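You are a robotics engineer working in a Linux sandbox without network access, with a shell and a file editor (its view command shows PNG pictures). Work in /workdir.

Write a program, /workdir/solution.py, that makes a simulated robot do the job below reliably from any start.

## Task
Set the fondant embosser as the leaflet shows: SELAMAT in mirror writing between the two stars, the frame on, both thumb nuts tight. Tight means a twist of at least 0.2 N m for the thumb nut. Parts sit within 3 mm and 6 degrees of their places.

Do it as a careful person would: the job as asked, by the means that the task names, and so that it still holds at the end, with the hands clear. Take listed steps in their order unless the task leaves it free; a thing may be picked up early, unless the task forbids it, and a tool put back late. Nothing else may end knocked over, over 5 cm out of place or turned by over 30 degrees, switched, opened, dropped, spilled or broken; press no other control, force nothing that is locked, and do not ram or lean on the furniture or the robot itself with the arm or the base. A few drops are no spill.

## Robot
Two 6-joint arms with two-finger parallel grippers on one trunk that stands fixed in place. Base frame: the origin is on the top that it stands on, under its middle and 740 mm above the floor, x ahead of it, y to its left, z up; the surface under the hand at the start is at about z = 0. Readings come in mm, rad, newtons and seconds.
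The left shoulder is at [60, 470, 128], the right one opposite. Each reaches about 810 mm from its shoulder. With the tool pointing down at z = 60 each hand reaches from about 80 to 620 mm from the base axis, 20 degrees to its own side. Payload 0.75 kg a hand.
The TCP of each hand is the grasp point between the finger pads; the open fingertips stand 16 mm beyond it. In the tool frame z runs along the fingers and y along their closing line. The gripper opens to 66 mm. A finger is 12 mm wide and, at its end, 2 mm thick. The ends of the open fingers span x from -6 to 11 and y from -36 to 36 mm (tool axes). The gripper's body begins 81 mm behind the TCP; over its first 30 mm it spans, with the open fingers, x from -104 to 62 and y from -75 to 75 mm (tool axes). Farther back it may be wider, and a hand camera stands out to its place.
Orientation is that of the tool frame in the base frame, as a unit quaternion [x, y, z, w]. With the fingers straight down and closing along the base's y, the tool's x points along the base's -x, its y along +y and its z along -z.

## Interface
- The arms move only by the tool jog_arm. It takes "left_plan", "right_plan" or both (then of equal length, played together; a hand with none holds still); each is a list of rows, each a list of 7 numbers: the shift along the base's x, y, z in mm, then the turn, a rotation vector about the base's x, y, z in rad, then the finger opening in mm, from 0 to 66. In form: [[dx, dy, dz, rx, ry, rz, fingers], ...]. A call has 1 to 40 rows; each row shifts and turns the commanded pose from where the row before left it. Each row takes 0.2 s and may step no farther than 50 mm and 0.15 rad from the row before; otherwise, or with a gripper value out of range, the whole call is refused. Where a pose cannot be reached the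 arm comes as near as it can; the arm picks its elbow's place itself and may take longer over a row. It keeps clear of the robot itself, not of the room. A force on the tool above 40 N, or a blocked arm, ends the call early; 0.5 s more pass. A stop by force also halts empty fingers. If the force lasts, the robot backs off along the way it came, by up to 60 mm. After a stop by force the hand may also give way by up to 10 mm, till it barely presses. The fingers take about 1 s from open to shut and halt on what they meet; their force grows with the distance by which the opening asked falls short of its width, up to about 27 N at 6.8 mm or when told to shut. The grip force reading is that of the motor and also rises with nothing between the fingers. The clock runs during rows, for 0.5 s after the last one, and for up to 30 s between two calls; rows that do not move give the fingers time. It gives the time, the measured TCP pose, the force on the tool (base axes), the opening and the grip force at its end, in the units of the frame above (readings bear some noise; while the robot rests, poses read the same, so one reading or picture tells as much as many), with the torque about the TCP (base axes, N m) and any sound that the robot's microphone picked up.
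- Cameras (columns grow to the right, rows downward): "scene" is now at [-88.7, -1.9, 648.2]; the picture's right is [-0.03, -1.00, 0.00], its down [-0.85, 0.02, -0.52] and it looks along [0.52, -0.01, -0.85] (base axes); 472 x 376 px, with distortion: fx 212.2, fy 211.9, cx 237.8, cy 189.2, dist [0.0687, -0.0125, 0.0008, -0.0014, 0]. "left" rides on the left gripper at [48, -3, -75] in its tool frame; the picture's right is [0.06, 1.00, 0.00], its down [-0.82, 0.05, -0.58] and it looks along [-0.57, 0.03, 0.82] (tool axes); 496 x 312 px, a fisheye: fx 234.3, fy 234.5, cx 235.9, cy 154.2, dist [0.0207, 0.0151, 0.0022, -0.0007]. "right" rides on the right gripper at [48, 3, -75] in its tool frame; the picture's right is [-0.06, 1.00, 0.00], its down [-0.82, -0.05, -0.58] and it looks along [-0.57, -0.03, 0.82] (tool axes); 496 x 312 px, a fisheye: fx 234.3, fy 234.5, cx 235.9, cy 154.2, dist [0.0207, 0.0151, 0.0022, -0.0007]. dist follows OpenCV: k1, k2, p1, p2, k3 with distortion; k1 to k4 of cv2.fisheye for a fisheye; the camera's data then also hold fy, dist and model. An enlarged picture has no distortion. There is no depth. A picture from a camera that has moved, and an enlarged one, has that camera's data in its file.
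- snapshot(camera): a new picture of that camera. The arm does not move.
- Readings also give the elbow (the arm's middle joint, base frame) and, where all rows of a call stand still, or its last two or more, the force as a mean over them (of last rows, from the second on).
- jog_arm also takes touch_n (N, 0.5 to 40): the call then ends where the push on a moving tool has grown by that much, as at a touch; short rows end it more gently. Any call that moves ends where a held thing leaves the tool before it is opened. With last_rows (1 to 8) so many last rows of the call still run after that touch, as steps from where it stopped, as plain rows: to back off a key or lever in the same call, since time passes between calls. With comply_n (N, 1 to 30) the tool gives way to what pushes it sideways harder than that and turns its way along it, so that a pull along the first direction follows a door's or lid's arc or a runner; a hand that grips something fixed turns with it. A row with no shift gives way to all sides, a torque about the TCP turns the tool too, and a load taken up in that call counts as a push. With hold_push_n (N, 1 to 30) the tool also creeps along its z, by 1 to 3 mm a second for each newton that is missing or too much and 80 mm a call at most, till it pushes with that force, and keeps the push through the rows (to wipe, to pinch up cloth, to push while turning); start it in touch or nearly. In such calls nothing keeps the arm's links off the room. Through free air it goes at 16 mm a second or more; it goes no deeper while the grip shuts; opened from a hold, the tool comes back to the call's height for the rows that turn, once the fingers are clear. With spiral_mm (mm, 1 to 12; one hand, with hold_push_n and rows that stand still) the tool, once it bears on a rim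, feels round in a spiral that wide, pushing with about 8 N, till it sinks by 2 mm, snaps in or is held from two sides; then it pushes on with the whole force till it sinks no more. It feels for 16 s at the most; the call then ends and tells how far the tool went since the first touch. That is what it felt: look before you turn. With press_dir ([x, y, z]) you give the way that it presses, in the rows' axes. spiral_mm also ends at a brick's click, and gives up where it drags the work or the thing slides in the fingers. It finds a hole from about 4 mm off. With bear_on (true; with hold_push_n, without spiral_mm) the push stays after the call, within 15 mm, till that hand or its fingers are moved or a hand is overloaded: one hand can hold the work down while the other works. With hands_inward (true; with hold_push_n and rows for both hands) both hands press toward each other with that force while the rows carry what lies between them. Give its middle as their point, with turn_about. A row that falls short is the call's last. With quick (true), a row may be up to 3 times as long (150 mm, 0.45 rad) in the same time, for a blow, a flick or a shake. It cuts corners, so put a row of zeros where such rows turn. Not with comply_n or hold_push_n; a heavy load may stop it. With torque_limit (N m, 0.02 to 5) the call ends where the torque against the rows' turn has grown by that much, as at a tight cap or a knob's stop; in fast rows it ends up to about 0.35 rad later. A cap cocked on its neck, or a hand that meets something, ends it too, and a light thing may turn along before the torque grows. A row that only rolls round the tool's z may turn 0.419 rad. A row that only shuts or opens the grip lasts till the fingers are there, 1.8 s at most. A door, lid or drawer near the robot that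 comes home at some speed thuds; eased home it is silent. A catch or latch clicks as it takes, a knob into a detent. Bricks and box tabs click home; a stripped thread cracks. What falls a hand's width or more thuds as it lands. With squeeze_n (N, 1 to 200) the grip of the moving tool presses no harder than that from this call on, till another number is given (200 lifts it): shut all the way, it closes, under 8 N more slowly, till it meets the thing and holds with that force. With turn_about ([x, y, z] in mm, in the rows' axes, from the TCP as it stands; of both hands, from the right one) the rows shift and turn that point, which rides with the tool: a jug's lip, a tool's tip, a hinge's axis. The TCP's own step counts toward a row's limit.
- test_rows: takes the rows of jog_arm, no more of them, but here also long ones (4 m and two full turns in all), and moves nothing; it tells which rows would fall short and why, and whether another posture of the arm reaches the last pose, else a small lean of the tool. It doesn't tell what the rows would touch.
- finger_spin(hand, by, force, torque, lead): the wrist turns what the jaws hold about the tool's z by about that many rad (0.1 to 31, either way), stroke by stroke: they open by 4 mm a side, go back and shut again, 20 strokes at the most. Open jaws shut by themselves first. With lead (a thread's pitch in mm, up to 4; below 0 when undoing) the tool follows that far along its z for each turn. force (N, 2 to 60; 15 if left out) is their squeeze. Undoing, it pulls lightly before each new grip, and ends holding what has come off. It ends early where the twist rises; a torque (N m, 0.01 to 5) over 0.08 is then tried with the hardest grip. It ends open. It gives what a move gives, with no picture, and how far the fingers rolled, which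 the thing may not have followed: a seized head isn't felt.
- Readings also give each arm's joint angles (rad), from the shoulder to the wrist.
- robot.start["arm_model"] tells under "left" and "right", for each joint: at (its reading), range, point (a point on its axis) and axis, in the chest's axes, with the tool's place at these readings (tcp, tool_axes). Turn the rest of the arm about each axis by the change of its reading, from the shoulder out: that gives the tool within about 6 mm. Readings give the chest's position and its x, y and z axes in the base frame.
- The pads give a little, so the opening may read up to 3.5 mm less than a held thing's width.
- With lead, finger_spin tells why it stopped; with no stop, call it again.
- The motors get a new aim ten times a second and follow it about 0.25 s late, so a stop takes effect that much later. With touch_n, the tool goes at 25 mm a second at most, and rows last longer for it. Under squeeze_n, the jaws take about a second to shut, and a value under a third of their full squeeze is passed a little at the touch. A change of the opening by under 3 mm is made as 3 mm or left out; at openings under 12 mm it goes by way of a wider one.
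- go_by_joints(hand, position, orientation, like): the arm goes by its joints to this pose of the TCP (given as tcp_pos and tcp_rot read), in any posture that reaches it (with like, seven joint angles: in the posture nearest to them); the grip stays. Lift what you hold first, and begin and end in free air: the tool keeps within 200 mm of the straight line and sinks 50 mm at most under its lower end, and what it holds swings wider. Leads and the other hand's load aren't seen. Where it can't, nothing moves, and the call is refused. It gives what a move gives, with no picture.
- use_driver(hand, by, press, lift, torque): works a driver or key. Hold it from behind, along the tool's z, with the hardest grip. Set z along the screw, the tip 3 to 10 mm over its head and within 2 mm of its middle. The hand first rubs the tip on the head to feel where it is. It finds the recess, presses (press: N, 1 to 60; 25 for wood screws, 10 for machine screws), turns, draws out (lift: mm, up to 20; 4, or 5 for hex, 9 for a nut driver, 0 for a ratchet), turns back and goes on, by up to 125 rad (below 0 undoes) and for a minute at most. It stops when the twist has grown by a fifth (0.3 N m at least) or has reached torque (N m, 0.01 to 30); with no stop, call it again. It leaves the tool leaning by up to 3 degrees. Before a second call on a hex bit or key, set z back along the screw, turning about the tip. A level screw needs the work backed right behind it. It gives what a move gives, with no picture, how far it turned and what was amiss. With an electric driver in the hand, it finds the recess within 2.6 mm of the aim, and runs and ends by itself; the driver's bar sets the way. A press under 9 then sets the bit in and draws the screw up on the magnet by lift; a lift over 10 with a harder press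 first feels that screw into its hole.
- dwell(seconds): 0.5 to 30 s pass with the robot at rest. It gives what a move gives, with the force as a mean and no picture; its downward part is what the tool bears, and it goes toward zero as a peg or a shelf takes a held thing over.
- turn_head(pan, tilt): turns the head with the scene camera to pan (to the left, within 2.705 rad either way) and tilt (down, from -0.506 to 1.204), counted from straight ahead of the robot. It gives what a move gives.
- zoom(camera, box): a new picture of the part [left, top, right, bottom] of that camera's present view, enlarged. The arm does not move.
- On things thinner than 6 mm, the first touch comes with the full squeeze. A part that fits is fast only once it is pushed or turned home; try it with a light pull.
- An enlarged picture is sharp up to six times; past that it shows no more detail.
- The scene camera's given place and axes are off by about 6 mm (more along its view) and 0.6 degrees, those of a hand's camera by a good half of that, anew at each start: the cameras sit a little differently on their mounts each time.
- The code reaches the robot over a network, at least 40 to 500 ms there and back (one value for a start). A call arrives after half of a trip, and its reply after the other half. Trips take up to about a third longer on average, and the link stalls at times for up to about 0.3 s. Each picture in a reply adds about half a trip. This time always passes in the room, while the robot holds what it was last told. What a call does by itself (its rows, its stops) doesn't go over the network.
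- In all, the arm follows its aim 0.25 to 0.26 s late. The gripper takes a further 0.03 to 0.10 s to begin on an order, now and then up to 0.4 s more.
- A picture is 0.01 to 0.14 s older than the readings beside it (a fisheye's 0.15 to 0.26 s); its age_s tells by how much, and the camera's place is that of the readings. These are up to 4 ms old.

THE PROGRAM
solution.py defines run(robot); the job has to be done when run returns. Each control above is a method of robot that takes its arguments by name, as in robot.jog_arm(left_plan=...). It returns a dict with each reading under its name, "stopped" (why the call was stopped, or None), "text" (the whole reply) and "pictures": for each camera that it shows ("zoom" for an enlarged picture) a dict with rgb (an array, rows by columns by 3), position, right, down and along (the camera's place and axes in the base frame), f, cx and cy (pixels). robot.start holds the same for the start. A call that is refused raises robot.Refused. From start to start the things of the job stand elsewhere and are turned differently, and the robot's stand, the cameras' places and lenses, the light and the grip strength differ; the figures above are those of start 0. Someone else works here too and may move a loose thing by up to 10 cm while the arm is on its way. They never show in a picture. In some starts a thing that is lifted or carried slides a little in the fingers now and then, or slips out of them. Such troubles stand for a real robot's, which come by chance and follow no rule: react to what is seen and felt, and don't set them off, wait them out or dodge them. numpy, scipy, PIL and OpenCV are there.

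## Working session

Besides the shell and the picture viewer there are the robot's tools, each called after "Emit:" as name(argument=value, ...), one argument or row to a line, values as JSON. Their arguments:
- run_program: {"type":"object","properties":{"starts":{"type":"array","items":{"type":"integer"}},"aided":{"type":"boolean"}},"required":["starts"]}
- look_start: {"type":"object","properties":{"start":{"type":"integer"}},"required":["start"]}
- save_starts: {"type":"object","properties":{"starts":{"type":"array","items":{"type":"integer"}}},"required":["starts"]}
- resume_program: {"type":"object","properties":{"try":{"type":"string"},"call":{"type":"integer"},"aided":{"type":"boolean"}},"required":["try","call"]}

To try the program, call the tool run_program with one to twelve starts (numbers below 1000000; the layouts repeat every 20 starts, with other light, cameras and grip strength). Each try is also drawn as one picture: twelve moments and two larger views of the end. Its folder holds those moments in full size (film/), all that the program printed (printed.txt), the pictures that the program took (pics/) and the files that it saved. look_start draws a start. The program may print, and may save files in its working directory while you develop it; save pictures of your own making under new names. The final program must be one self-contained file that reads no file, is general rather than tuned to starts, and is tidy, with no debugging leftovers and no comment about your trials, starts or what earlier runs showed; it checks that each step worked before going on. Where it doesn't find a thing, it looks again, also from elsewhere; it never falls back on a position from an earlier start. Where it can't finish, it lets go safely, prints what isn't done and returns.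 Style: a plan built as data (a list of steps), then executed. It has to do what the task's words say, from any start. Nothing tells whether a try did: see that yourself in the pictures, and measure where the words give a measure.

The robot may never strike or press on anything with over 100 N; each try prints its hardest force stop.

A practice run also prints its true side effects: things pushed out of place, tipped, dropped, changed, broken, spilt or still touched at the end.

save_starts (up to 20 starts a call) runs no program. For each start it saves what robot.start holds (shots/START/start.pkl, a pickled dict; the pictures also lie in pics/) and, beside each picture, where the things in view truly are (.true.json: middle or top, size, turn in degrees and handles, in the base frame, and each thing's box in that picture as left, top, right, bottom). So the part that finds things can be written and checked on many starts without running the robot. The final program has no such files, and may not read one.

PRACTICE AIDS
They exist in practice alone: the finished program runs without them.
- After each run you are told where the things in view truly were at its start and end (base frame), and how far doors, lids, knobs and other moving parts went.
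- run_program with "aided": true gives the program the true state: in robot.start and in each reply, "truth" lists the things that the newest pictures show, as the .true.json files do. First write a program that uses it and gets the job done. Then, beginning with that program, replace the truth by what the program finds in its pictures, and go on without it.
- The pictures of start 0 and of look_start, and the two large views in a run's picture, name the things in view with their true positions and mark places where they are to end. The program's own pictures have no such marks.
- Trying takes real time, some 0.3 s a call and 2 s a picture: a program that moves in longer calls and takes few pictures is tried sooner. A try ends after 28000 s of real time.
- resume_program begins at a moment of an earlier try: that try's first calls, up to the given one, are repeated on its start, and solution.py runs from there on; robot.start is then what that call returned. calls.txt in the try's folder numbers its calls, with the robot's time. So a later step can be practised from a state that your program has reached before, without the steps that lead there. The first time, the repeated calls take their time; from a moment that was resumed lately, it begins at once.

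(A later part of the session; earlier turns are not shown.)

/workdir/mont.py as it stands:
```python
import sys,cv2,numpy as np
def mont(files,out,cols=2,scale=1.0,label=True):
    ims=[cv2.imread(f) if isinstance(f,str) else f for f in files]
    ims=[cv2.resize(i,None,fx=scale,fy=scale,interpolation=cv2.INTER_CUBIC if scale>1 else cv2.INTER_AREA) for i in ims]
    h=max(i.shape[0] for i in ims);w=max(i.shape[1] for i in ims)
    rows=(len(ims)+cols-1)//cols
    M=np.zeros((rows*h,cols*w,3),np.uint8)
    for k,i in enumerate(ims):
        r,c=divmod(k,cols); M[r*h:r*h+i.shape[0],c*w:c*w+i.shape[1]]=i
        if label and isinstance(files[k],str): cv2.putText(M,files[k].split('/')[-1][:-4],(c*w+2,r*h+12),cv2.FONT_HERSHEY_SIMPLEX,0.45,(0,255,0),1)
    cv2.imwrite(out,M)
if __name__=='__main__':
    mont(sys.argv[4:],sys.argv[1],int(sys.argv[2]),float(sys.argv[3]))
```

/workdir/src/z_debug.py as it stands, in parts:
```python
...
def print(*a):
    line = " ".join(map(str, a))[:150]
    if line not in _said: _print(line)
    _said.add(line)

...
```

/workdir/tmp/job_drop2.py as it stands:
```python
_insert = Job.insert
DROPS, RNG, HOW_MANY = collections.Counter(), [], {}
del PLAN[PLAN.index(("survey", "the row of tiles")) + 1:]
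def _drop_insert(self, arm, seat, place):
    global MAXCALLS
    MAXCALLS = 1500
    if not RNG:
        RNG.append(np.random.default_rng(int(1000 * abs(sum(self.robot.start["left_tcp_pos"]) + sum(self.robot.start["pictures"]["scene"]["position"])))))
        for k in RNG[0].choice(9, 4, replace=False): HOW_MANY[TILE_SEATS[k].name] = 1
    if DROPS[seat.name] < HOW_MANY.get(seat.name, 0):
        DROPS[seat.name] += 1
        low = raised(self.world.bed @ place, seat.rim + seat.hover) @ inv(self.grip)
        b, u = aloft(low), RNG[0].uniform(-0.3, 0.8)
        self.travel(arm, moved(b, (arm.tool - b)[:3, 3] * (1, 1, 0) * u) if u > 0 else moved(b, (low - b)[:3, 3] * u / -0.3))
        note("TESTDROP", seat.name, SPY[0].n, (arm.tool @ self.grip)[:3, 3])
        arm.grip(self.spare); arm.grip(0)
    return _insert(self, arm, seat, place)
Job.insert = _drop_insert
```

Emit:
run_program(
  starts=[220,221,222,224,229,230,231,232,233,236,239,241],
  aided=true,
)

```text
start 220: the program ran to its end; ended at 523 s after 197 calls; force stops 0; side effects: none; picture: runs/050_start220/film.png
truly, at the start (base frame, mm): star tile middle [230.0, 268.0, 26.0], turned 48.0 degrees; letter t tile middle [239.0, -301.0, 26.0], turned 96.0 degrees; letter a tile middle [428.0, 157.0, 26.0], turned -172.0 degrees; letter m tile middle [352.0, -236.0, 26.0], turned -39.0 degrees; letter a tile middle [191.0, 4.0, 26.0], turned 34.0 degrees; letter l tile middle [188.0, -104.0, 26.0], turned 164.0 degrees; letter e tile middle [389.0, 216.0, 26.0], turned -17.0 degrees; letter s tile middle [366.0, 272.0, 26.0], turned 110.0 degrees; star tile middle [368.0, -285.0, 26.0], turned -92.0 degrees; clamp frame middle [425.0, -35.0, 28.0], turned -90.0 degrees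; thumb nut middle [425.0, -245.0, 24.0], turned 180.0 degrees; thumb nut middle [425.0, -310.0, 24.0], turned 180.0 degrees; embosser bed middle [305.0, -35.0, 34.0], turned -90.0 degrees; embosser work board middle [325.0, -35.0, 12.0], turned -90.0 degrees; fondant embosser leaflet middle [642.0, -19.0, 133.0], turned -89.0 degrees
truly, at the end (base frame, mm): star tile middle [305.0, 62.0, 38.0], turned 90.0 degrees; letter t tile middle [322.0, 8.0, 41.0], turned -26.0 degrees; letter a tile middle [428.0, 157.0, 26.0], turned -172.0 degrees; letter m tile middle [352.0, -236.0, 26.0], turned -39.0 degrees; letter a tile middle [191.0, 4.0, 26.0], turned 34.0 degrees; letter l tile middle [188.0, -104.0, 26.0], turned 164.0 degrees; letter e tile middle [389.0, 216.0, 26.0], turned -17.0 degrees; letter s tile middle [366.0, 272.0, 26.0], turned 110.0 degrees; star tile middle [368.0, -285.0, 26.0], turned -92.0 degrees; clamp frame middle [425.0, -35.0, 28.0], turned -90.0 degrees; thumb nut middle [425.0, -245.0, 24.0], turned 180.0 degrees; thumb nut middle [425.0, -310.0, 24.0], turned 180.0 degrees
seat the T in pocket 2: the part has slipped out of the fingers
seat the T in pocket 2: the part is not where it was
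seat the T in pocket 2: the part is nowhere to be seen
free_hands both hands: the right arm fell short of its place
Not done: free_hands both hands; survey the parts; seat the T in pocket 2; seat the A in pocket 3; seat the M in pocket 4; seat the A in pocket 5; sea
calls 197 pictures 119 cpu 182

start 221: the program ran to its end; ended at 986 s after 502 calls; force stops 0; side effects: none; picture: runs/050_start221/film.png
truly, at the start (base frame, mm): star tile middle [178.0, 211.0, 26.0], turned -96.0 degrees; letter t tile middle [176.0, -262.0, 26.0], turned -118.0 degrees; letter a tile middle [334.0, 158.0, 26.0], turned -106.0 degrees; letter m tile middle [304.0, -245.0, 26.0], turned -121.0 degrees; letter a tile middle [233.0, 325.0, 26.0], turned -60.0 degrees; letter l tile middle [228.0, -113.0, 26.0], turned 15.0 degrees; letter e tile middle [372.0, 317.0, 26.0], turned 139.0 degrees; letter s tile middle [422.0, 186.0, 26.0], turned -11.0 degrees; star tile middle [329.0, -350.0, 26.0], turned 13.0 degrees; clamp frame middle [425.0, -35.0, 28.0], turned -90.0 degrees; thumb nut middle [425.0, -245.0, 24.0], turned 180.0 degrees; thumb nut middle [425.0, -310.0, 24.0], turned 180.0 degrees; embosser bed middle [305.0, -35.0, 34.0], turned -90.0 degrees; embosser work board middle [325.0, -35.0, 12.0], turned -90.0 degrees; fondant embosser leaflet middle [615.0, 90.0, 133.0], turned -91.0 degrees
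truly, at the end (base frame, mm): star tile middle [304.0, -134.0, 38.0], turned 90.0 degrees; letter t tile middle [305.0, 38.0, 38.0], turned -90.0 degrees; letter a tile middle [304.0, 14.0, 38.0], turned -90.0 degrees; letter m tile middle [306.0, -10.0, 38.0], turned -90.0 degrees; letter a tile middle [305.0, -36.0, 38.0], turned -90.0 degrees; letter l tile middle [305.0, -60.0, 38.0], turned -90.0 degrees; letter e tile middle [305.0, -85.0, 38.0], turned -90.0 degrees; letter s tile middle [305.0, -108.0, 38.0], turned -90.0 degrees; star tile middle [306.0, 63.0, 38.0], turned -90.0 degrees; clamp frame middle [425.0, -35.0, 28.0], turned -90.0 degrees; thumb nut middle [425.0, -245.0, 24.0], turned 180.0 degrees; thumb nut middle [425.0, -310.0, 24.0], turned 180.0 degrees
seat the * in pocket 1: the part has slipped out of the fingers
seat the A in pocket 3: the part has slipped out of the fingers
seat the A in pocket 5: the part has slipped out of the fingers
seat the * in pocket 9: the part has slipped out of the fingers
The embosser is set.
calls 502 pictures 192 cpu 131

start 222: the program ran to its end; ended at 663 s after 305 calls; force stops 0; side effects: none; picture: runs/050_start222/film.png
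truly, at the start (base frame, mm): star tile middle [207.0, 235.0, 26.0], turned -110.0 degrees; letter t tile middle [203.0, -130.0, 26.0], turned -67.0 degrees; letter a tile middle [345.0, 225.0, 26.0], turned -87.0 degrees; letter m tile middle [345.0, -195.0, 26.0], turned -93.0 degrees; letter a tile middle [177.0, 8.0, 26.0], turned -79.0 degrees; letter l tile middle [213.0, -279.0, 26.0], turned 128.0 degrees; letter e tile middle [401.0, 367.0, 26.0], turned 108.0 degrees; letter s tile middle [281.0, 374.0, 26.0], turned -116.0 degrees; star tile middle [449.0, -349.0, 26.0], turned 142.0 degrees; clamp frame middle [425.0, 15.0, 28.0], turned -90.0 degrees; thumb nut middle [425.0, -195.0, 24.0], turned 180.0 degrees; thumb nut middle [428.0, -240.0, 24.0], turned 3.0 degrees; embosser bed middle [305.0, 15.0, 34.0], turned -90.0 degrees; embosser work board middle [325.0, 15.0, 12.0], turned -90.0 degrees; fondant embosser leaflet middle [605.0, 60.0, 133.0], turned -87.0 degrees
truly, at the end (base frame, mm): star tile middle [305.0, 113.0, 38.0], turned -90.0 degrees; letter t tile middle [301.0, 39.0, 38.0], turned 88.0 degrees; letter a tile middle [345.0, 225.0, 26.0], turned -87.0 degrees; letter m tile middle [345.0, -195.0, 26.0], turned -93.0 degrees; letter a tile middle [177.0, 8.0, 26.0], turned -79.0 degrees; letter l tile middle [213.0, -279.0, 26.0], turned 128.0 degrees; letter e tile middle [401.0, 367.0, 26.0], turned 108.0 degrees; letter s tile middle [281.0, 374.0, 26.0], turned -116.0 degrees; star tile middle [449.0, -349.0, 26.0], turned 142.0 degrees; clamp frame middle [425.0, 15.0, 28.0], turned -90.0 degrees; thumb nut middle [425.0, -195.0, 24.0], turned 180.0 degrees; thumb nut middle [428.0, -240.0, 24.0], turned 3.0 degrees
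seat the * in pocket 1: the part has slipped out of the fingers
seat the T in pocket 2: the part has slipped out of the fingers
seat the T in pocket 2: the left arm fell short of its place
seat the T in pocket 2: the part is not where it was
free_hands both hands: the left arm fell short of its place
seat the T in pocket 2: the right arm fell short of its place
free_hands both hands: the right arm fell short of its place
Not done: free_hands both hands; survey the parts; seat the T in pocket 2; seat the A in pocket 3; seat the M in pocket 4; seat the A in pocket 5; sea
calls 305 pictures 185 cpu 212

start 224: the program ran to its end; ended at 886 s after 503 calls; force stops 0; side effects: none; picture: runs/050_start224/film.png
truly, at the start (base frame, mm): star tile middle [228.0, 318.0, 26.0], turned 54.0 degrees; letter t tile middle [204.0, -140.0, 26.0], turned -124.0 degrees; letter a tile middle [387.0, 159.0, 26.0], turned 45.0 degrees; letter m tile middle [369.0, -236.0, 26.0], turned 73.0 degrees; letter a tile middle [197.0, 139.0, 26.0], turned -63.0 degrees; letter l tile middle [218.0, 37.0, 26.0], turned 28.0 degrees; letter e tile middle [308.0, 200.0, 26.0], turned 114.0 degrees; letter s tile middle [416.0, 272.0, 26.0], turned 164.0 degrees; star tile middle [403.0, -394.0, 26.0], turned 30.0 degrees; clamp frame middle [425.0, -35.0, 28.0], turned -90.0 degrees; thumb nut middle [420.0, -237.0, 24.0], turned 162.0 degrees; thumb nut middle [425.0, -310.0, 24.0], turned 180.0 degrees; embosser bed middle [305.0, -35.0, 34.0], turned -90.0 degrees; embosser work board middle [325.0, -35.0, 12.0], turned -90.0 degrees; fondant embosser leaflet middle [620.0, -87.0, 133.0], turned -89.0 degrees
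truly, at the end (base frame, mm): star tile middle [305.0, 63.0, 38.0], turned -90.0 degrees; letter t tile middle [306.0, 39.0, 38.0], turned -90.0 degrees; letter a tile middle [305.0, -36.0, 38.0], turned -90.0 degrees; letter m tile middle [304.0, -10.0, 38.0], turned -90.0 degrees; letter a tile middle [305.0, 14.0, 38.0], turned -90.0 degrees; letter l tile middle [305.0, -60.0, 38.0], turned -90.0 degrees; letter e tile middle [304.0, -85.0, 38.0], turned -90.0 degrees; letter s tile middle [306.0, -108.0, 38.0], turned -90.0 degrees; star tile middle [304.0, -134.0, 38.0], turned 90.0 degrees; clamp frame middle [425.0, -35.0, 28.0], turned -90.0 degrees; thumb nut middle [420.0, -237.0, 24.0], turned 162.0 degrees; thumb nut middle [425.0, -310.0, 24.0], turned 180.0 degrees
seat the * in pocket 1: the part has slipped out of the fingers
seat the M in pocket 4: the part has slipped out of the fingers
seat the E in pocket 7: the part has slipped out of the fingers
seat the * in pocket 9: the part has slipped out of the fingers
The embosser is set.
calls 503 pictures 205 cpu 145

start 229: the program ran to its end; ended at 942 s after 504 calls; force stops 0; side effects: none; picture: runs/050_start229/film.png
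truly, at the start (base frame, mm): star tile middle [270.0, 320.0, 26.0], turned -146.0 degrees; letter t tile middle [203.0, -134.0, 26.0], turned -167.0 degrees; letter a tile middle [370.0, 51.0, 26.0], turned 174.0 degrees; letter m tile middle [347.0, -228.0, 26.0], turned -93.0 degrees; letter a tile middle [202.0, 21.0, 26.0], turned 119.0 degrees; letter l tile middle [217.0, -213.0, 26.0], turned 47.0 degrees; letter e tile middle [394.0, 317.0, 26.0], turned -97.0 degrees; letter s tile middle [452.0, 259.0, 26.0], turned -157.0 degrees; star tile middle [381.0, -373.0, 26.0], turned 168.0 degrees; clamp frame middle [425.0, -35.0, 28.0], turned -90.0 degrees; thumb nut middle [407.0, -252.0, 24.0], turned 123.0 degrees; thumb nut middle [423.0, -320.0, 24.0], turned 59.0 degrees; embosser bed middle [305.0, -35.0, 34.0], turned -90.0 degrees; embosser work board middle [325.0, -35.0, 12.0], turned -90.0 degrees; fondant embosser leaflet middle [620.0, 1.0, 133.0], turned -94.0 degrees
truly, at the end (base frame, mm): star tile middle [304.0, -134.0, 38.0], turned 90.0 degrees; letter t tile middle [305.0, 38.0, 38.0], turned -90.0 degrees; letter a tile middle [305.0, 14.0, 38.0], turned -91.0 degrees; letter m tile middle [305.0, -10.0, 38.0], turned -89.0 degrees; letter a tile middle [306.0, -36.0, 38.0], turned -90.0 degrees; letter l tile middle [305.0, -60.0, 38.0], turned -91.0 degrees; letter e tile middle [305.0, -84.0, 38.0], turned -90.0 degrees; letter s tile middle [305.0, -109.0, 38.0], turned 90.0 degrees; star tile middle [305.0, 62.0, 38.0], turned 90.0 degrees; clamp frame middle [426.0, -35.0, 28.0], turned -90.0 degrees; thumb nut middle [407.0, -252.0, 24.0], turned 123.0 degrees; thumb nut middle [423.0, -320.0, 24.0], turned 59.0 degrees
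seat the * in pocket 1: the part has slipped out of the fingers
seat the M in pocket 4: the part has slipped out of the fingers
seat the E in pocket 7: the part has slipped out of the fingers
seat the S in pocket 8: the part has slipped out of the fingers
The embosser is set.
calls 504 pictures 206 cpu 165

start 230: the program ran to its end; ended at 1054 s after 617 calls; force stops 0; side effects: none; picture: runs/050_start230/film.png
truly, at the start (base frame, mm): star tile middle [214.0, 88.0, 26.0], turned 114.0 degrees; letter t tile middle [159.0, -325.0, 10.0], turned 17.0 degrees; letter a tile middle [376.0, 164.0, 26.0], turned -109.0 degrees; letter m tile middle [345.0, -245.0, 26.0], turned -93.0 degrees; letter a tile middle [185.0, 284.0, 26.0], turned -68.0 degrees; letter l tile middle [205.0, -177.0, 26.0], turned 158.0 degrees; letter e tile middle [416.0, 238.0, 26.0], turned 131.0 degrees; letter s tile middle [352.0, 205.0, 26.0], turned 104.0 degrees; star tile middle [327.0, -407.0, 26.0], turned -157.0 degrees; clamp frame middle [425.0, -35.0, 28.0], turned -90.0 degrees; thumb nut middle [425.0, -245.0, 24.0], turned 180.0 degrees; thumb nut middle [440.0, -296.0, 24.0], turned 134.0 degrees; embosser bed middle [305.0, -35.0, 34.0], turned -90.0 degrees; embosser work board middle [325.0, -35.0, 12.0], turned -90.0 degrees; fondant embosser leaflet middle [613.0, -152.0, 133.0], turned -83.0 degrees
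truly, at the end (base frame, mm): star tile middle [305.0, 63.0, 38.0], turned 90.0 degrees; letter t tile middle [305.0, 39.0, 38.0], turned -90.0 degrees; letter a tile middle [305.0, 13.0, 40.0], turned -90.0 degrees; letter m tile middle [305.0, -11.0, 38.0], turned -89.0 degrees; letter a tile middle [305.0, -35.0, 38.0], turned -89.0 degrees; letter l tile middle [305.0, -60.0, 38.0], turned -89.0 degrees; letter e tile middle [305.0, -84.0, 38.0], turned -90.0 degrees; letter s tile middle [305.0, -109.0, 38.0], turned 90.0 degrees; star tile middle [305.0, -133.0, 38.0], turned -89.0 degrees; clamp frame middle [425.0, -35.0, 28.0], turned -90.0 degrees; thumb nut middle [425.0, -245.0, 24.0], turned 180.0 degrees; thumb nut middle [440.0, -296.0, 24.0], turned 134.0 degrees; fondant embosser leaflet middle [613.0, -152.0, 133.0], turned -83.0 degrees; embosser bed middle [305.0, -35.0, 34.0], turned -90.0 degrees
seat the A in pocket 3: the part has slipped out of the fingers
seat the A in pocket 3: the part is not where it was
seat the A in pocket 3: the part is nowhere to be seen
seat the M in pocket 4: the part has slipped out of the fingers
seat the A in pocket 5: the part has slipped out of the fingers
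seat the A in pocket 5: the left arm stopped: stopped in row 19 (left hand): the held thing left the tool; the commanded pose is now the measured one
seat the * in pocket 9: the part is not where it was
seat the * in pocket 9: the part has slipped out of the fingers
The embosser is set.
calls 617 pictures 310 cpu 289

start 231: the program ran to its end; ended at 758 s after 441 calls; force stops 0; side effects: none; picture: runs/050_start231/film.png
truly, at the start (base frame, mm): star tile middle [248.0, 255.0, 26.0], turned -102.0 degrees; letter t tile middle [216.0, -19.0, 26.0], turned 52.0 degrees; letter a tile middle [396.0, 163.0, 26.0], turned -164.0 degrees; letter m tile middle [283.0, -228.0, 26.0], turned -50.0 degrees; letter a tile middle [235.0, 162.0, 26.0], turned 80.0 degrees; letter l tile middle [180.0, -110.0, 26.0], turned -31.0 degrees; letter e tile middle [468.0, 209.0, 26.0], turned -152.0 degrees; letter s tile middle [347.0, 270.0, 26.0], turned -34.0 degrees; star tile middle [430.0, -384.0, 26.0], turned -11.0 degrees; clamp frame middle [425.0, -35.0, 28.0], turned -90.0 degrees; thumb nut middle [433.0, -225.0, 24.0], turned -159.0 degrees; thumb nut middle [425.0, -310.0, 24.0], turned 180.0 degrees; embosser bed middle [305.0, -35.0, 34.0], turned -90.0 degrees; embosser work board middle [325.0, -35.0, 12.0], turned -90.0 degrees; fondant embosser leaflet middle [637.0, -105.0, 133.0], turned -85.0 degrees
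truly, at the end (base frame, mm): star tile middle [305.0, 64.0, 38.0], turned -90.0 degrees; letter t tile middle [306.0, 38.0, 38.0], turned -91.0 degrees; letter a tile middle [306.0, -35.0, 38.0], turned -90.0 degrees; letter m tile middle [305.0, -10.0, 38.0], turned -90.0 degrees; letter a tile middle [305.0, 14.0, 38.0], turned -91.0 degrees; letter l tile middle [306.0, -59.0, 38.0], turned -90.0 degrees; letter e tile middle [305.0, -83.0, 38.0], turned -90.0 degrees; letter s tile middle [305.0, -108.0, 38.0], turned -90.0 degrees; star tile middle [305.0, -133.0, 38.0], turned 90.0 degrees; clamp frame middle [426.0, -35.0, 28.0], turned -90.0 degrees; thumb nut middle [433.0, -225.0, 24.0], turned -159.0 degrees; thumb nut middle [425.0, -310.0, 24.0], turned 180.0 degrees
seat the A in pocket 3: the part has slipped out of the fingers
seat the M in pocket 4: the part has slipped out of the fingers
seat the M in pocket 4: the fingers missed the part
seat the A in pocket 5: the part has slipped out of the fingers
seat the * in pocket 9: the part has slipped out of the fingers
The embosser is set.
calls 441 pictures 194 cpu 106

start 232: the program ran to its end; ended at 535 s after 236 calls; force stops 0; side effects: none; picture: runs/050_start232/film.png
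truly, at the start (base frame, mm): star tile middle [209.0, 120.0, 26.0], turned 118.0 degrees; letter t tile middle [265.0, -260.0, 26.0], turned -142.0 degrees; letter a tile middle [284.0, 162.0, 26.0], turned 166.0 degrees; letter m tile middle [316.0, -231.0, 26.0], turned -26.0 degrees; letter a tile middle [191.0, 28.0, 26.0], turned -34.0 degrees; letter l tile middle [207.0, -363.0, 26.0], turned -28.0 degrees; letter e tile middle [329.0, 321.0, 26.0], turned -13.0 degrees; letter s tile middle [278.0, 335.0, 26.0], turned -24.0 degrees; star tile middle [396.0, -408.0, 26.0], turned 86.0 degrees; clamp frame middle [425.0, -35.0, 28.0], turned -90.0 degrees; thumb nut middle [425.0, -245.0, 24.0], turned 180.0 degrees; thumb nut middle [425.0, -310.0, 24.0], turned 180.0 degrees; embosser bed middle [305.0, -35.0, 34.0], turned -90.0 degrees; embosser work board middle [325.0, -35.0, 12.0], turned -90.0 degrees; fondant embosser leaflet middle [603.0, -37.0, 133.0], turned -92.0 degrees
truly, at the end (base frame, mm): star tile middle [304.0, 63.0, 38.0], turned 90.0 degrees; letter t tile middle [296.0, 3.0, 45.0], turned -55.0 degrees; letter a tile middle [284.0, 162.0, 26.0], turned 166.0 degrees; letter m tile middle [316.0, -231.0, 26.0], turned -26.0 degrees; letter a tile middle [191.0, 28.0, 26.0], turned -34.0 degrees; letter l tile middle [207.0, -363.0, 26.0], turned -28.0 degrees; letter e tile middle [329.0, 321.0, 26.0], turned -13.0 degrees; letter s tile middle [278.0, 335.0, 26.0], turned -24.0 degrees; star tile middle [396.0, -408.0, 26.0], turned 86.0 degrees; clamp frame middle [425.0, -35.0, 28.0], turned -90.0 degrees; thumb nut middle [425.0, -245.0, 24.0], turned 180.0 degrees; thumb nut middle [425.0, -310.0, 24.0], turned 180.0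 degrees
seat the T in pocket 2: the part has slipped out of the fingers
seat the T in pocket 2: the left arm fell short of its place
seat the T in pocket 2: the part is not where it was
free_hands both hands: the right arm fell short of its place
seat the T in pocket 2: the right arm fell short of its place
Not done: seat the T in pocket 2; seat the A in pocket 3; seat the M in pocket 4; seat the A in pocket 5; seat the L in pocket 6; seat the E in pocket
calls 236 pictures 170 cpu 276

start 233: the program ran to its end; ended at 968 s after 541 calls; force stops 0; side effects: none; picture: runs/050_start233/film.png
truly, at the start (base frame, mm): star tile middle [225.0, 73.0, 26.0], turned -3.0 degrees; letter t tile middle [269.0, -397.0, 26.0], turned 133.0 degrees; letter a tile middle [395.0, 161.0, 26.0], turned 150.0 degrees; letter m tile middle [371.0, -206.0, 26.0], turned 171.0 degrees; letter a tile middle [234.0, 5.0, 26.0], turned 89.0 degrees; letter l tile middle [202.0, -136.0, 26.0], turned -26.0 degrees; letter e tile middle [397.0, 322.0, 26.0], turned 154.0 degrees; letter s tile middle [325.0, 296.0, 26.0], turned -141.0 degrees; star tile middle [374.0, -338.0, 26.0], turned -120.0 degrees; clamp frame middle [425.0, -35.0, 28.0], turned -90.0 degrees; thumb nut middle [425.0, -245.0, 24.0], turned 180.0 degrees; thumb nut middle [440.0, -298.0, 24.0], turned 88.0 degrees; embosser bed middle [305.0, -35.0, 34.0], turned -90.0 degrees; embosser work board middle [325.0, -35.0, 12.0], turned -90.0 degrees; fondant embosser leaflet middle [636.0, -61.0, 133.0], turned -98.0 degrees
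truly, at the end (base frame, mm): star tile middle [148.0, 88.0, 15.0], turned -81.0 degrees; letter t tile middle [305.0, 39.0, 38.0], turned -91.0 degrees; letter a tile middle [305.0, -35.0, 38.0], turned -90.0 degrees; letter m tile middle [305.0, -10.0, 38.0], turned -90.0 degrees; letter a tile middle [306.0, 14.0, 38.0], turned -90.0 degrees; letter l tile middle [305.0, -59.0, 38.0], turned -90.0 degrees; letter e tile middle [305.0, -84.0, 38.0], turned -90.0 degrees; letter s tile middle [305.0, -109.0, 38.0], turned -90.0 degrees; star tile middle [305.0, 63.0, 38.0], turned -90.0 degrees; clamp frame middle [425.0, -35.0, 28.0], turned -90.0 degrees; thumb nut middle [425.0, -245.0, 24.0], turned 180.0 degrees; thumb nut middle [440.0, -298.0, 24.0], turned 88.0 degrees
seat the * in pocket 1: the part has slipped out of the fingers
seat the T in pocket 2: the part has slipped out of the fingers
seat the M in pocket 4: the part has slipped out of the fingers
seat the M in pocket 4: no hand can bring the part
seat the E in pocket 7: the part has slipped out of the fingers
seat the * in pocket 9: no hand can bring the part
Not done: seat the * in pocket 9; survey the row of tiles
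calls 541 pictures 279 cpu 261

start 236: the program ran to its end; ended at 776 s after 452 calls; force stops 2, the hardest at 40 N; side effects: none; picture: runs/050_start236/film.png
truly, at the start (base frame, mm): star tile middle [179.0, 129.0, 26.0], turned -62.0 degrees; letter t tile middle [210.0, -155.0, 26.0], turned -21.0 degrees; letter a tile middle [462.0, 115.0, 26.0], turned -96.0 degrees; letter m tile middle [345.0, -295.0, 26.0], turned -93.0 degrees; letter a tile middle [202.0, -211.0, 26.0], turned 86.0 degrees; letter l tile middle [193.0, -343.0, 26.0], turned 139.0 degrees; letter e tile middle [457.0, 202.0, 26.0], turned 123.0 degrees; letter s tile middle [349.0, 152.0, 26.0], turned -87.0 degrees; star tile middle [304.0, -458.0, 26.0], turned -72.0 degrees; clamp frame middle [425.0, -85.0, 28.0], turned -90.0 degrees; thumb nut middle [425.0, -295.0, 24.0], turned 180.0 degrees; thumb nut middle [425.0, -360.0, 24.0], turned 180.0 degrees; embosser bed middle [305.0, -85.0, 34.0], turned -90.0 degrees; embosser work board middle [325.0, -85.0, 12.0], turned -90.0 degrees; fondant embosser leaflet middle [596.0, -69.0, 133.0], turned -91.0 degrees
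truly, at the end (base frame, mm): star tile middle [304.0, 13.0, 38.0], turned -90.0 degrees; letter t tile middle [305.0, -12.0, 38.0], turned -89.0 degrees; letter a tile middle [213.0, -118.0, 26.0], turned -90.0 degrees; letter m tile middle [345.0, -295.0, 26.0], turned -93.0 degrees; letter a tile middle [300.0, -37.0, 38.0], turned 90.0 degrees; letter l tile middle [193.0, -343.0, 26.0], turned 139.0 degrees; letter e tile middle [457.0, 202.0, 26.0], turned 123.0 degrees; letter s tile middle [349.0, 152.0, 26.0], turned -87.0 degrees; star tile middle [304.0, -458.0, 26.0], turned -72.0 degrees; clamp frame middle [425.0, -85.0, 28.0], turned -90.0 degrees; thumb nut middle [425.0, -295.0, 24.0], turned 180.0 degrees; thumb nut middle [425.0, -360.0, 24.0], turned 180.0 degrees; embosser bed middle [305.0, -85.0, 34.0], turned -90.0 degrees; embosser work board middle [325.0, -85.0, 12.0], turned -90.0 degrees
seat the A in pocket 3: the part has slipped out of the fingers
seat the A in pocket 3: the part is not where it was
seat the A in pocket 3: the part doesn't go home
seat the A in pocket 3: the right arm stopped: stopped in row 4 (right hand): the force on the tool passed its limit at 40 N (the readings are from af
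seat the A in pocket 3: the right arm stopped: stopped in row 5 (right hand): the force on the tool passed its limit at 40 N (the readings are from af
seat the A in pocket 3: the fingers missed the part
Not done: seat the A in pocket 3; seat the M in pocket 4; seat the A in pocket 5; seat the L in pocket 6; seat the E in pocket 7; seat the S in pocket
calls 452 pictures 230 cpu 182

start 239: the program ran to its end; ended at 1227 s after 342 calls; force stops 0; side effects: none; picture: runs/050_start239/film.png
truly, at the start (base frame, mm): star tile middle [232.0, -70.0, 26.0], turned 53.0 degrees; letter t tile middle [229.0, -340.0, 26.0], turned -115.0 degrees; letter a tile middle [472.0, 181.0, 26.0], turned -177.0 degrees; letter m tile middle [345.0, -245.0, 26.0], turned -93.0 degrees; letter a tile middle [228.0, 223.0, 26.0], turned -123.0 degrees; letter l tile middle [258.0, -286.0, 26.0], turned 113.0 degrees; letter e tile middle [386.0, 297.0, 26.0], turned -65.0 degrees; letter s tile middle [275.0, 306.0, 26.0], turned 161.0 degrees; star tile middle [323.0, -388.0, 26.0], turned -25.0 degrees; clamp frame middle [425.0, -35.0, 28.0], turned -90.0 degrees; thumb nut middle [425.0, -245.0, 24.0], turned 180.0 degrees; thumb nut middle [444.0, -307.0, 24.0], turned 168.0 degrees; embosser bed middle [305.0, -35.0, 34.0], turned -90.0 degrees; embosser work board middle [325.0, -35.0, 12.0], turned -90.0 degrees; fondant embosser leaflet middle [631.0, -22.0, 133.0], turned -90.0 degrees
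truly, at the end (base frame, mm): star tile middle [305.0, 63.0, 38.0], turned -90.0 degrees; letter t tile middle [302.0, 40.0, 43.0], turned -92.0 degrees; letter a tile middle [472.0, 181.0, 26.0], turned -177.0 degrees; letter m tile middle [345.0, -245.0, 26.0], turned -93.0 degrees; letter a tile middle [228.0, 223.0, 26.0], turned -123.0 degrees; letter l tile middle [258.0, -286.0, 26.0], turned 113.0 degrees; letter e tile middle [386.0, 297.0, 26.0], turned -65.0 degrees; letter s tile middle [275.0, 306.0, 26.0], turned 161.0 degrees; star tile middle [323.0, -388.0, 26.0], turned -25.0 degrees; clamp frame middle [425.0, -35.0, 28.0], turned -90.0 degrees; thumb nut middle [425.0, -245.0, 24.0], turned 180.0 degrees; thumb nut middle [444.0, -307.0, 24.0], turned 168.0 degrees
seat the T in pocket 2: the part has slipped out of the fingers
seat the T in pocket 2: the part is not where it was
seat the T in pocket 2: the part is nowhere to be seen
Not done: seat the T in pocket 2; seat the A in pocket 3; seat the M in pocket 4; seat the A in pocket 5; seat the L in pocket 6; seat the E in pocket
calls 342 pictures 219 cpu 589

start 241: the program ran to its end; ended at 357 s after 169 calls; force stops 0; side effects: none; picture: runs/050_start241/film.png
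truly, at the start (base frame, mm): star tile middle [178.0, 211.0, 26.0], turned -96.0 degrees; letter t tile middle [176.0, -262.0, 26.0], turned -118.0 degrees; letter a tile middle [334.0, 158.0, 26.0], turned -106.0 degrees; letter m tile middle [304.0, -245.0, 26.0], turned -121.0 degrees; letter a tile middle [233.0, 325.0, 26.0], turned -60.0 degrees; letter l tile middle [228.0, -113.0, 26.0], turned 15.0 degrees; letter e tile middle [372.0, 317.0, 26.0], turned 139.0 degrees; letter s tile middle [422.0, 186.0, 26.0], turned -11.0 degrees; star tile middle [329.0, -350.0, 26.0], turned 13.0 degrees; clamp frame middle [425.0, -35.0, 28.0], turned -90.0 degrees; thumb nut middle [425.0, -245.0, 24.0], turned 180.0 degrees; thumb nut middle [425.0, -310.0, 24.0], turned 180.0 degrees; embosser bed middle [305.0, -35.0, 34.0], turned -90.0 degrees; embosser work board middle [325.0, -35.0, 12.0], turned -90.0 degrees; fondant embosser leaflet middle [615.0, 90.0, 133.0], turned -91.0 degrees
truly, at the end (base frame, mm): star tile middle [305.0, 63.0, 38.0], turned -90.0 degrees; letter t tile middle [306.0, 38.0, 38.0], turned -90.0 degrees; letter a tile middle [306.0, 14.0, 38.0], turned -90.0 degrees; letter m tile middle [297.0, -8.0, 39.0], turned 90.0 degrees; letter a tile middle [233.0, 325.0, 26.0], turned -60.0 degrees; letter l tile middle [228.0, -113.0, 26.0], turned 15.0 degrees; letter e tile middle [372.0, 317.0, 26.0], turned 139.0 degrees; letter s tile middle [422.0, 186.0, 26.0], turned -11.0 degrees; star tile middle [329.0, -350.0, 26.0], turned 13.0 degrees; clamp frame middle [425.0, -35.0, 28.0], turned -90.0 degrees; thumb nut middle [425.0, -245.0, 24.0], turned 180.0 degrees; thumb nut middle [425.0, -310.0, 24.0], turned 180.0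 degrees
seat the M in pocket 4: the part has slipped out of the fingers
seat the M in pocket 4: the part is not where it was
free_hands both hands: the left arm fell short of its place
Not done: free_hands both hands; survey the parts; seat the M in pocket 4; seat the A in pocket 5; seat the L in pocket 6; seat the E in pocket 7; sea
calls 169 pictures 76 cpu 55
```

```bash
cd /workdir && cp solution_final_049.py.txt solution.py
for s in 241 220; do echo == $s; awk '/TESTDROP/{f=1} f' runs/050_start$s/notes.txt | cut -c1-200 | head -90; done
```

```text
== 241
TESTDROP the M in pocket 4 131 [308.93 -40.67  75.95]
TROUBLE the part has slipped out of the fingers 
STEP free_hands both hands 134 289.3
STEP survey the parts 135 294.8
CALL 136 snapshot {'camera': 'scene'} taken
bed 0.78 [308.41 -35.83  13.93   0.04   0.    -0.  ]
frame 0.84 [427.52 -35.76  25.25   0.12  -0.12   0.08]
  seat * True 0.76 [ -0.37   0.39  -0.11  -0.35  -0.44 179.73]
  seat T True 0.77 [0.34 0.02 0.15 0.34 0.09 0.39]
  seat A True 0.8 [ 0.42  0.09 -0.04  0.24 -0.18  0.35]
  peak nut 0.58 [[ 428. -312.   26.]]
  found nut ('nut', 0, 1.47, 1)
  peak nut 0.6 [[ 430. -248.   26.]]
  found nut ('nut', 0, 1.5, 1)
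  peak ? 0.76 [[ 338. -356.   26.]]
  found * 1.44 ('*', 2, 1.44, 24)
  peak ? 0.63 [[432. 188.  26.]]
  found S 1.32 ('S', 1, 1.32, 22) ('?', 90, 0.96, 0) ('?', 180, 0.84, 0) ('S', 3, 1.36, 20)
  peak ? 0.6 [[240. 330.  26.]]
  found A 1.25 ('A', 1, 1.25, 28) ('?', 90, 0.78, 1) ('?', 178, 1.05, 0) ('A', 7, 1.27, 29)
  peak ? 0.59 [[382. 322.  26.]]
  found E 1.18 ('E', 0, 1.18, 14) ('?', 89, 0.78, 4) ('?', 179, 0.87, 0) ('E', 10, 1.18, 11)
  peak ? 0.54 [[ 234. -114.   26.]]
  found L 1.41 ('L', 2, 1.41, 20)
  peak ? 0.29 [[54.  0. 26.]]
  found ? 0.78 ('?', 0, 0.66, 5) ('?', 90, 0.79, 0) ('?', 180, 0.66, 0) ('?', 56, 0.9, 2)
STEP seat the M in pocket 4 157 294.8
  see ? 159 0.4 [-9.19  2.55 -2.14 -0.16 -1.83 -3.99]
TROUBLE the part is not where it was 
STEP free_hands both hands 160 334.1
TROUBLE the left arm fell short of its place 
STEP free_hands both hands 161 341.9
TROUBLE the left arm fell short of its place 
STEP free_hands both hands 162 343.8
TROUBLE the left arm fell short of its place 
STEP free_hands both hands 163 345.7
TROUBLE the left arm fell short of its place 
STEP free_hands both hands 164 347.6
TROUBLE the left arm fell short of its place 
STEP free_hands both hands 165 349.5
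TROUBLE the left arm fell short of its place 
STEP free_hands both hands 166 351.4
TROUBLE the left arm fell short of its place 
STEP free_hands both hands 167 353.3
TROUBLE the left arm fell short of its place 
STEP free_hands both hands 168 355.2
TROUBLE the left arm fell short of its place 
== 220
TESTDROP the T in pocket 2 85 [301.84  16.67  79.26]
TROUBLE the part has slipped out of the fingers 
STEP free_hands both hands 88 182.4
STEP survey the parts 89 188.7
CALL 90 snapshot {'camera': 'scene'} taken
bed 0.78 [306.05 -33.5   13.86   0.03  -0.02  -0.13]
frame 0.84 [424.21 -33.74  26.46   0.52  -0.17   0.28]
  seat * True 0.74 [ -0.13  -0.25  -0.09  -0.09  -1.14 179.86]
  peak nut 0.58 [[ 426. -310.   26.]]
  found nut ('nut', 0, 1.51, 1)
  peak nut 0.6 [[ 426. -244.   26.]]
  found nut ('nut', 0, 1.51, 1)
  peak ? 0.93 [[ 358. -236.   26.]]
  found M 1.93 ('M', 1, 1.93, 8)
  peak ? 0.83 [[436. 160.  26.]]
  found A 1.67 ('A', 1, 1.67, 19)
  peak ? 0.82 [[ 374. -286.   26.]]
  found * 1.61 ('*', 1, 1.61, 22)
  peak ? 0.72 [[194.   6.  26.]]
  found A 1.6 ('A', 1, 1.6, 26)
  peak ? 0.7 [[374. 278.  26.]]
  found S 1.46 ('S', 0, 1.46, 15)
  peak ? 0.69 [[398. 220.  26.]]
  found E 1.5 ('E', 0, 1.5, 8)
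  peak ? 0.65 [[ 188. -102.   26.]]
  found L 1.75 ('L', 3, 1.75, 18)
  peak ? 0.24 [[52.  2. 26.]]
  found ? 0.7 ('?', 0, 0.7, 4) ('?', 90, 0.69, 0) ('?', 180, 0.74, 0) ('?', 33, 0.77, 0)
  peak ? 0.16 [[ 50. -14.  26.]]
  found ? 0.73 ('T', 0, 0.71, 8) ('?', 90, 0.79, 0) ('?', 180, 0.69, 0) ('?', 90, 0.84, 0)
STEP seat the T in pocket 2 111 188.7
  see ? 113 0.44 [-3.29  1.75  1.77  1.25 -1.59 -3.19]
  peak ? 0.27 [[60.  4. 26.]]
  found ? 0.68 ('?', 0, 0.6, 6) ('?', 90, 0.68, 0) ('?', 180, 0.61, 0) ('?', 57, 0.8, 0)
  peak ? 0.11 [[52. 18. 26.]]
  found ? 0.69 ('?', 1, 0.61, 1) ('?', 90, 0.64, 0) ('?', 180, 0.5, 0) ('?', 61, 0.81, 0)
  peak ? 0.11 [[ 62. -12.  26.]]
  found ? 0.63 ('?', 0, 0.52, 3) ('?', 90, 0.65, 0) ('?', 179, 0.54, 0) ('?', 71, 0.75, 1)
TROUBLE the part is not where it was 
STEP free_hands both hands 114 219.2
STEP survey the parts 115 237.7
CALL 116 snapshot {'camera': 'scene'} taken
bed 0.78 [306.08 -33.51  13.83   0.03  -0.02  -0.14]
frame 0.84 [424.22 -33.74  26.45   0.52  -0.17   0.28]
  seat * True 0.74 [ -0.16  -0.24  -0.1   -0.09  -1.14 179.85]
  peak nut 0.58 [[ 426. -310.   26.]]
  found nut ('nut', 0, 1.51, 1)
  peak nut 0.6 [[ 426. -244.   26.]]
  found nut ('nut', 0, 1.5, 1)
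  peak ? 0.93 [[ 358. -236.   26.]]
  found M 1.93 ('M', 1, 1.93, 8)
  peak ? 0.83 [[436. 160.  26.]]
  found A 1.68 ('A', 1, 1.68, 19)
  peak ? 0.81 [[ 374. -286.   26.]]
  found * 1.61 ('*', 1, 1.61, 22)
  peak ? 0.72 [[194.   6.  26.]]
  found A 1.6 ('A', 1, 1.6, 25)
  peak ? 0.7 [[374. 278.  26.]]
  found S 1.46 ('S', 0, 1.46, 15)
  peak ? 0.69 [[398. 220.  26.]]
  found E 1.51 ('E', 0, 1.51, 8)
  peak ? 0.64 [[ 188. -102.   26.]]
  found L 1.74 ('L', 3, 1.74, 18)
  peak ? 0.23 [[52.  2. 26.]]
  found T 0.72 ('T', 0, 0.72, 6) ('?', 90, 0.7, 0) ('?', 180, 0.74, 0) ('?', 33, 0.76, 1)
  peak ? 0.16 [[ 50. -14.  26.]]
  found ? 0.72 ('T', 0, 0.7, 10) ('?', 90, 0.78, 0) ('?', 180, 0.77, 0) ('?', 90, 0.83, 0)
STEP seat the T in pocket 2 137 237.7
  see ? 139 0.44 [-11.04   2.13   1.13  -1.04   2.63   0.36]
  peak ? 0.49 [[ 128. -142.   26.]]
  found ? 0.81 ('?', 0, 0.67, 2) ('?', 90, 0.84, 0) ('?', 180, 0.87, 0) ('?', 103, 0.88, 0)
  peak ? 0.43 [[ 166. -178.   26.]]
  found ? 0.95 ('?', 1, 0.84, 1) ('?', 90, 1.01, 3) ('?', 180, 1.01, 0) ('?', 118, 1.07, 0)
  peak ? 0.38 [[334.  16.  26.]]
  found T 0.88 ('?', 0, 0.49, 2) ('T', 91, 0.94, 17) ('?', 179, 0.47, 0) ('T', 113, 0.75, 7)
  peak ? 0.32 [[ 170. -162.   26.]]
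  found ? 1.02 ('?', 0, 0.86, 10) ('?', 90, 0.92, 3) ('?', 180, 0.99, 0) ('?', 130, 1.14, 0)
  peak ? 0.38 [[322.  14.  26.]]
  found T 0.64 ('T', 1, 0.64, 7) ('?', 91, 0.65, 5) ('?', 179, 0.37, 1) ('?', 52, 0.54, 1)
  peak ? 0.21 [[418.  70.  26.]]
  found ? 0.42 ('?', 0, 0.42, 0) ('?', 90, 0.12, 0) ('?', 180, 0.03, 0) ('?', 48, 0.53, 0)
  peak ? 0.14 [[306.  16.  26.]]
  found T 0.78 ('?', 0, 0.49, 4) ('?', 90, 0.49, 1) ('?', 179, 0.45, 2) ('T', 122, 0.9, 11)
  peak ? 0.11 [[336.  22.  26.]]
  found ? 0.64 ('?', 1, 0.64, 4) ('?', 90, 0.62, 3) ('?', 180, 0.52, 2) ('?', 54, 0.61, 2)
  peak ? 0.19 [[ 418. -132.   26.]]
  found ? 0.5 ('?', 0, 0.5, 0) ('?', 90, 0.44, 36) ('?', 180, 0.03, 0) ('?', 75, 0.38, 6)
  peak ? 0.18 [[544. 182.  26.]]
  found ? 0.63 ('?', 0, 0.55, 6) ('?', 90, 0.69, 42) ('?', 180, 0.61, 0) ('?', 68, 0.67, 7)
  peak ? 0.14 [[552. 168.  26.]]
```

```bash
cd /workdir && cat dev.py && python3 - <<'E'
import pickle,numpy as np
np.set_printoptions(precision=3,suppress=True,linewidth=170)
R=pickle.load(open('runs/050_start241/rec.pkl','rb'))
for r in R:
    if r[0]=='call' and 157<=r[1]<=162 and r[2]=='jog_arm':
        print(r[1],len(r[3]['left_plan']),r[4]['left_tcp_pos'],r[4]['left_joint angles'],r[4]['text'][:420].split('time')[0])
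E
```

```text
import glob,pickle,json,time,sys
for f in sorted(glob.glob('/workdir/src/[a-y]_*.py')): exec(compile(open(f).read(),f,'exec'))
from mont import mont
np.set_printoptions(precision=2,suppress=True,linewidth=170)
def draw(v,shape,T,im=None,col=(0,255,0)):
    im=v.rgb[...,::-1].copy() if im is None else im
    for u in v.edges_of(shape,T)[0]: cv2.circle(im,(int(round(u[0]*16)),int(round(u[1]*16))),12,col,-1,cv2.LINE_AA,4)
    return im
import os
def load_run(run):
    return pickle.load(open(f'/workdir/runs/{run}/rec.pkl','rb'))
@functools.cache
def _pics(run):
    ns=[e[1] for e in load_run(run) if e[0]=='call' and e[2]=='zoom']
    fs=sorted(glob.glob(f'/workdir/runs/{run}/pics/*_zoom.png'),key=lambda f:int(os.path.basename(f).split('_')[0]))
    return dict(zip(ns,fs))
def pic_of(run,n):
    f=_pics(run)[n]; p=json.load(open(f[:-4]+'.json')); p['rgb']=cv2.imread(f)[...,::-1].copy(); return p
def view_of(run,e):
    """e: a 'fit' entry"""
    p=pic_of(run,e[1]); v=View(p,e[3]); v.covered=cv2.imdecode(e[4],0); v.blocks=e[8]; return v
def big(v,items,box=None,k=3):
    im=cv2.resize(v.rgb[...,::-1],None,fx=k,fy=k,interpolation=cv2.INTER_CUBIC)
    for (shape,T,col) in items:
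        for u in v.edges_of(shape,T)[0]: cv2.circle(im,(int(round(((u[0]+.5)*k-.5)*16)),int(round(((u[1]+.5)*k-.5)*16))),18,col,-1,cv2.LINE_AA,4)
    return im if box is None else im[box[1]*k:box[3]*k,box[0]*k:box[2]*k]
def tilt_of(T): return float(np.arccos(np.clip(T[2, 2], -1, 1)))
158 28 [77.7, 7.2, 95.1] [1.562, 0.442, 0.0, 1.398, -0.068, 1.346, -0.051] 
161 28 [280.4, 396.1, 316.0] [0.403, -0.367, 0.0, 1.649, -0.096, 1.876, 0.34] 
162 5 [280.6, 396.6, 316.0] [0.401, -0.367, 0.0, 1.649, -0.099, 1.876, 0.335] 
```

```bash
cd /workdir && for s in 220 221 222 224 229 230 231 232 233 236 239 241; do echo == $s; grep -E "TESTDROP|TROUBLE" runs/050_start$s/notes.txt | grep -v slipped | cut -c1-90 | uniq -c; done
```

```text
== 220
      1 TESTDROP the T in pocket 2 85 [301.84  16.67  79.26]
      1 TROUBLE the part is not where it was 
      1 TROUBLE the part is nowhere to be seen 
      1 TROUBLE the part is not where it was 
      9 TROUBLE the right arm fell short of its place 
== 221
      1 TESTDROP the * in pocket 1 50 [299.73  74.13  68.59]
      1 TESTDROP the A in pocket 3 145 [299.23  24.41  66.85]
      1 TESTDROP the A in pocket 5 249 [280.85  66.57  79.93]
      1 TESTDROP the * in pocket 9 421 [264.96 -62.95  83.8 ]
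== 222
      1 TESTDROP the * in pocket 1 51 [266.36 171.17  81.71]
      1 TESTDROP the T in pocket 2 153 [310.04  93.48  64.18]
      1 TROUBLE the left arm fell short of its place 
      1 TROUBLE the part is not where it was 
      1 TROUBLE the left arm fell short of its place 
      1 TROUBLE the part is not where it was 
      2 TROUBLE the left arm fell short of its place 
      1 TROUBLE the part is not where it was 
      1 TROUBLE the left arm fell short of its place 
     10 TROUBLE the right arm fell short of its place 
== 224
      1 TESTDROP the * in pocket 1 56 [272.74 167.78  80.73]
      1 TESTDROP the M in pocket 4 177 [308.02 -26.31  79.65]
      1 TESTDROP the E in pocket 7 328 [233.09 -20.99  81.98]
      1 TESTDROP the * in pocket 9 439 [ 367.89 -304.81   82.04]
== 229
      1 TESTDROP the * in pocket 1 57 [307.5  117.43  80.17]
      1 TESTDROP the M in pocket 4 183 [315.36 -12.27  72.3 ]
      1 TESTDROP the E in pocket 7 279 [329.16 -33.98  79.72]
      1 TESTDROP the S in pocket 8 376 [276.01 -61.97  83.64]
== 230
      1 TESTDROP the A in pocket 3 136 [307.84  17.25  68.71]
      1 TROUBLE the part is not where it was 
      1 TROUBLE the part is nowhere to be seen 
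      1 TROUBLE the part is not where it was 
      1 TESTDROP the M in pocket 4 260 [ 332.13 -144.95   81.23]
      1 TESTDROP the A in pocket 5 324 [277.42  50.21  80.43]
      1 TROUBLE the left arm stopped: stopped in row 19 (left hand): the held thing left the tool;
      1 TROUBLE the part is not where it was 
      1 TESTDROP the * in pocket 9 543 [ 359.05 -260.6    78.15]
== 231
      1 TESTDROP the A in pocket 3 94 [305.78  16.59  61.05]
      1 TESTDROP the M in pocket 4 129 [ 296.22 -103.31   80.43]
      1 TROUBLE the fingers missed the part 
      1 TESTDROP the A in pocket 5 236 [318.46  -1.87  80.68]
      1 TESTDROP the * in pocket 9 378 [ 381.02 -284.26   80.96]
== 232
      1 TESTDROP the T in pocket 2 77 [319.37  -7.74  79.59]
      1 TROUBLE the left arm fell short of its place 
      1 TROUBLE the part is not where it was 
      2 TROUBLE the right arm fell short of its place 
      1 TROUBLE the part is not where it was 
      1 TROUBLE the right arm fell short of its place 
      1 TROUBLE the left arm fell short of its place 
      1 TROUBLE the right arm fell short of its place 
      1 TROUBLE the part is not where it was 
      1 TROUBLE the right arm fell short of its place 
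== 233
      1 TESTDROP the * in pocket 1 54 [248.85 110.83  80.97]
      1 TESTDROP the T in pocket 2 112 [299.14  40.76  64.58]
      1 TESTDROP the M in pocket 4 171 [300.21  -9.59  76.88]
      1 TROUBLE no hand can bring the part 
      1 TESTDROP the E in pocket 7 337 [300.85 -79.98  71.93]
      6 TROUBLE no hand can bring the part 
== 236
      1 TESTDROP the A in pocket 3 107 [299.98 -41.07  71.47]
      1 TROUBLE the part is not where it was 
      1 TROUBLE the part doesn't go home 
      1 TROUBLE the right arm stopped: stopped in row 4 (right hand): the force on the tool passed
      2 TROUBLE the part is not where it was 
      1 TROUBLE the right arm stopped: stopped in row 5 (right hand): the force on the tool passed
      1 TROUBLE the fingers missed the part 
== 239
      1 TESTDROP the T in pocket 2 86 [298.13  39.21  68.1 ]
      4 TROUBLE the part is not where it was 
      1 TROUBLE the part is nowhere to be seen 
== 241
      1 TESTDROP the M in pocket 4 131 [308.93 -40.67  75.95]
      1 TROUBLE the part is not where it was 
      9 TROUBLE the left arm fell short of its place 
```

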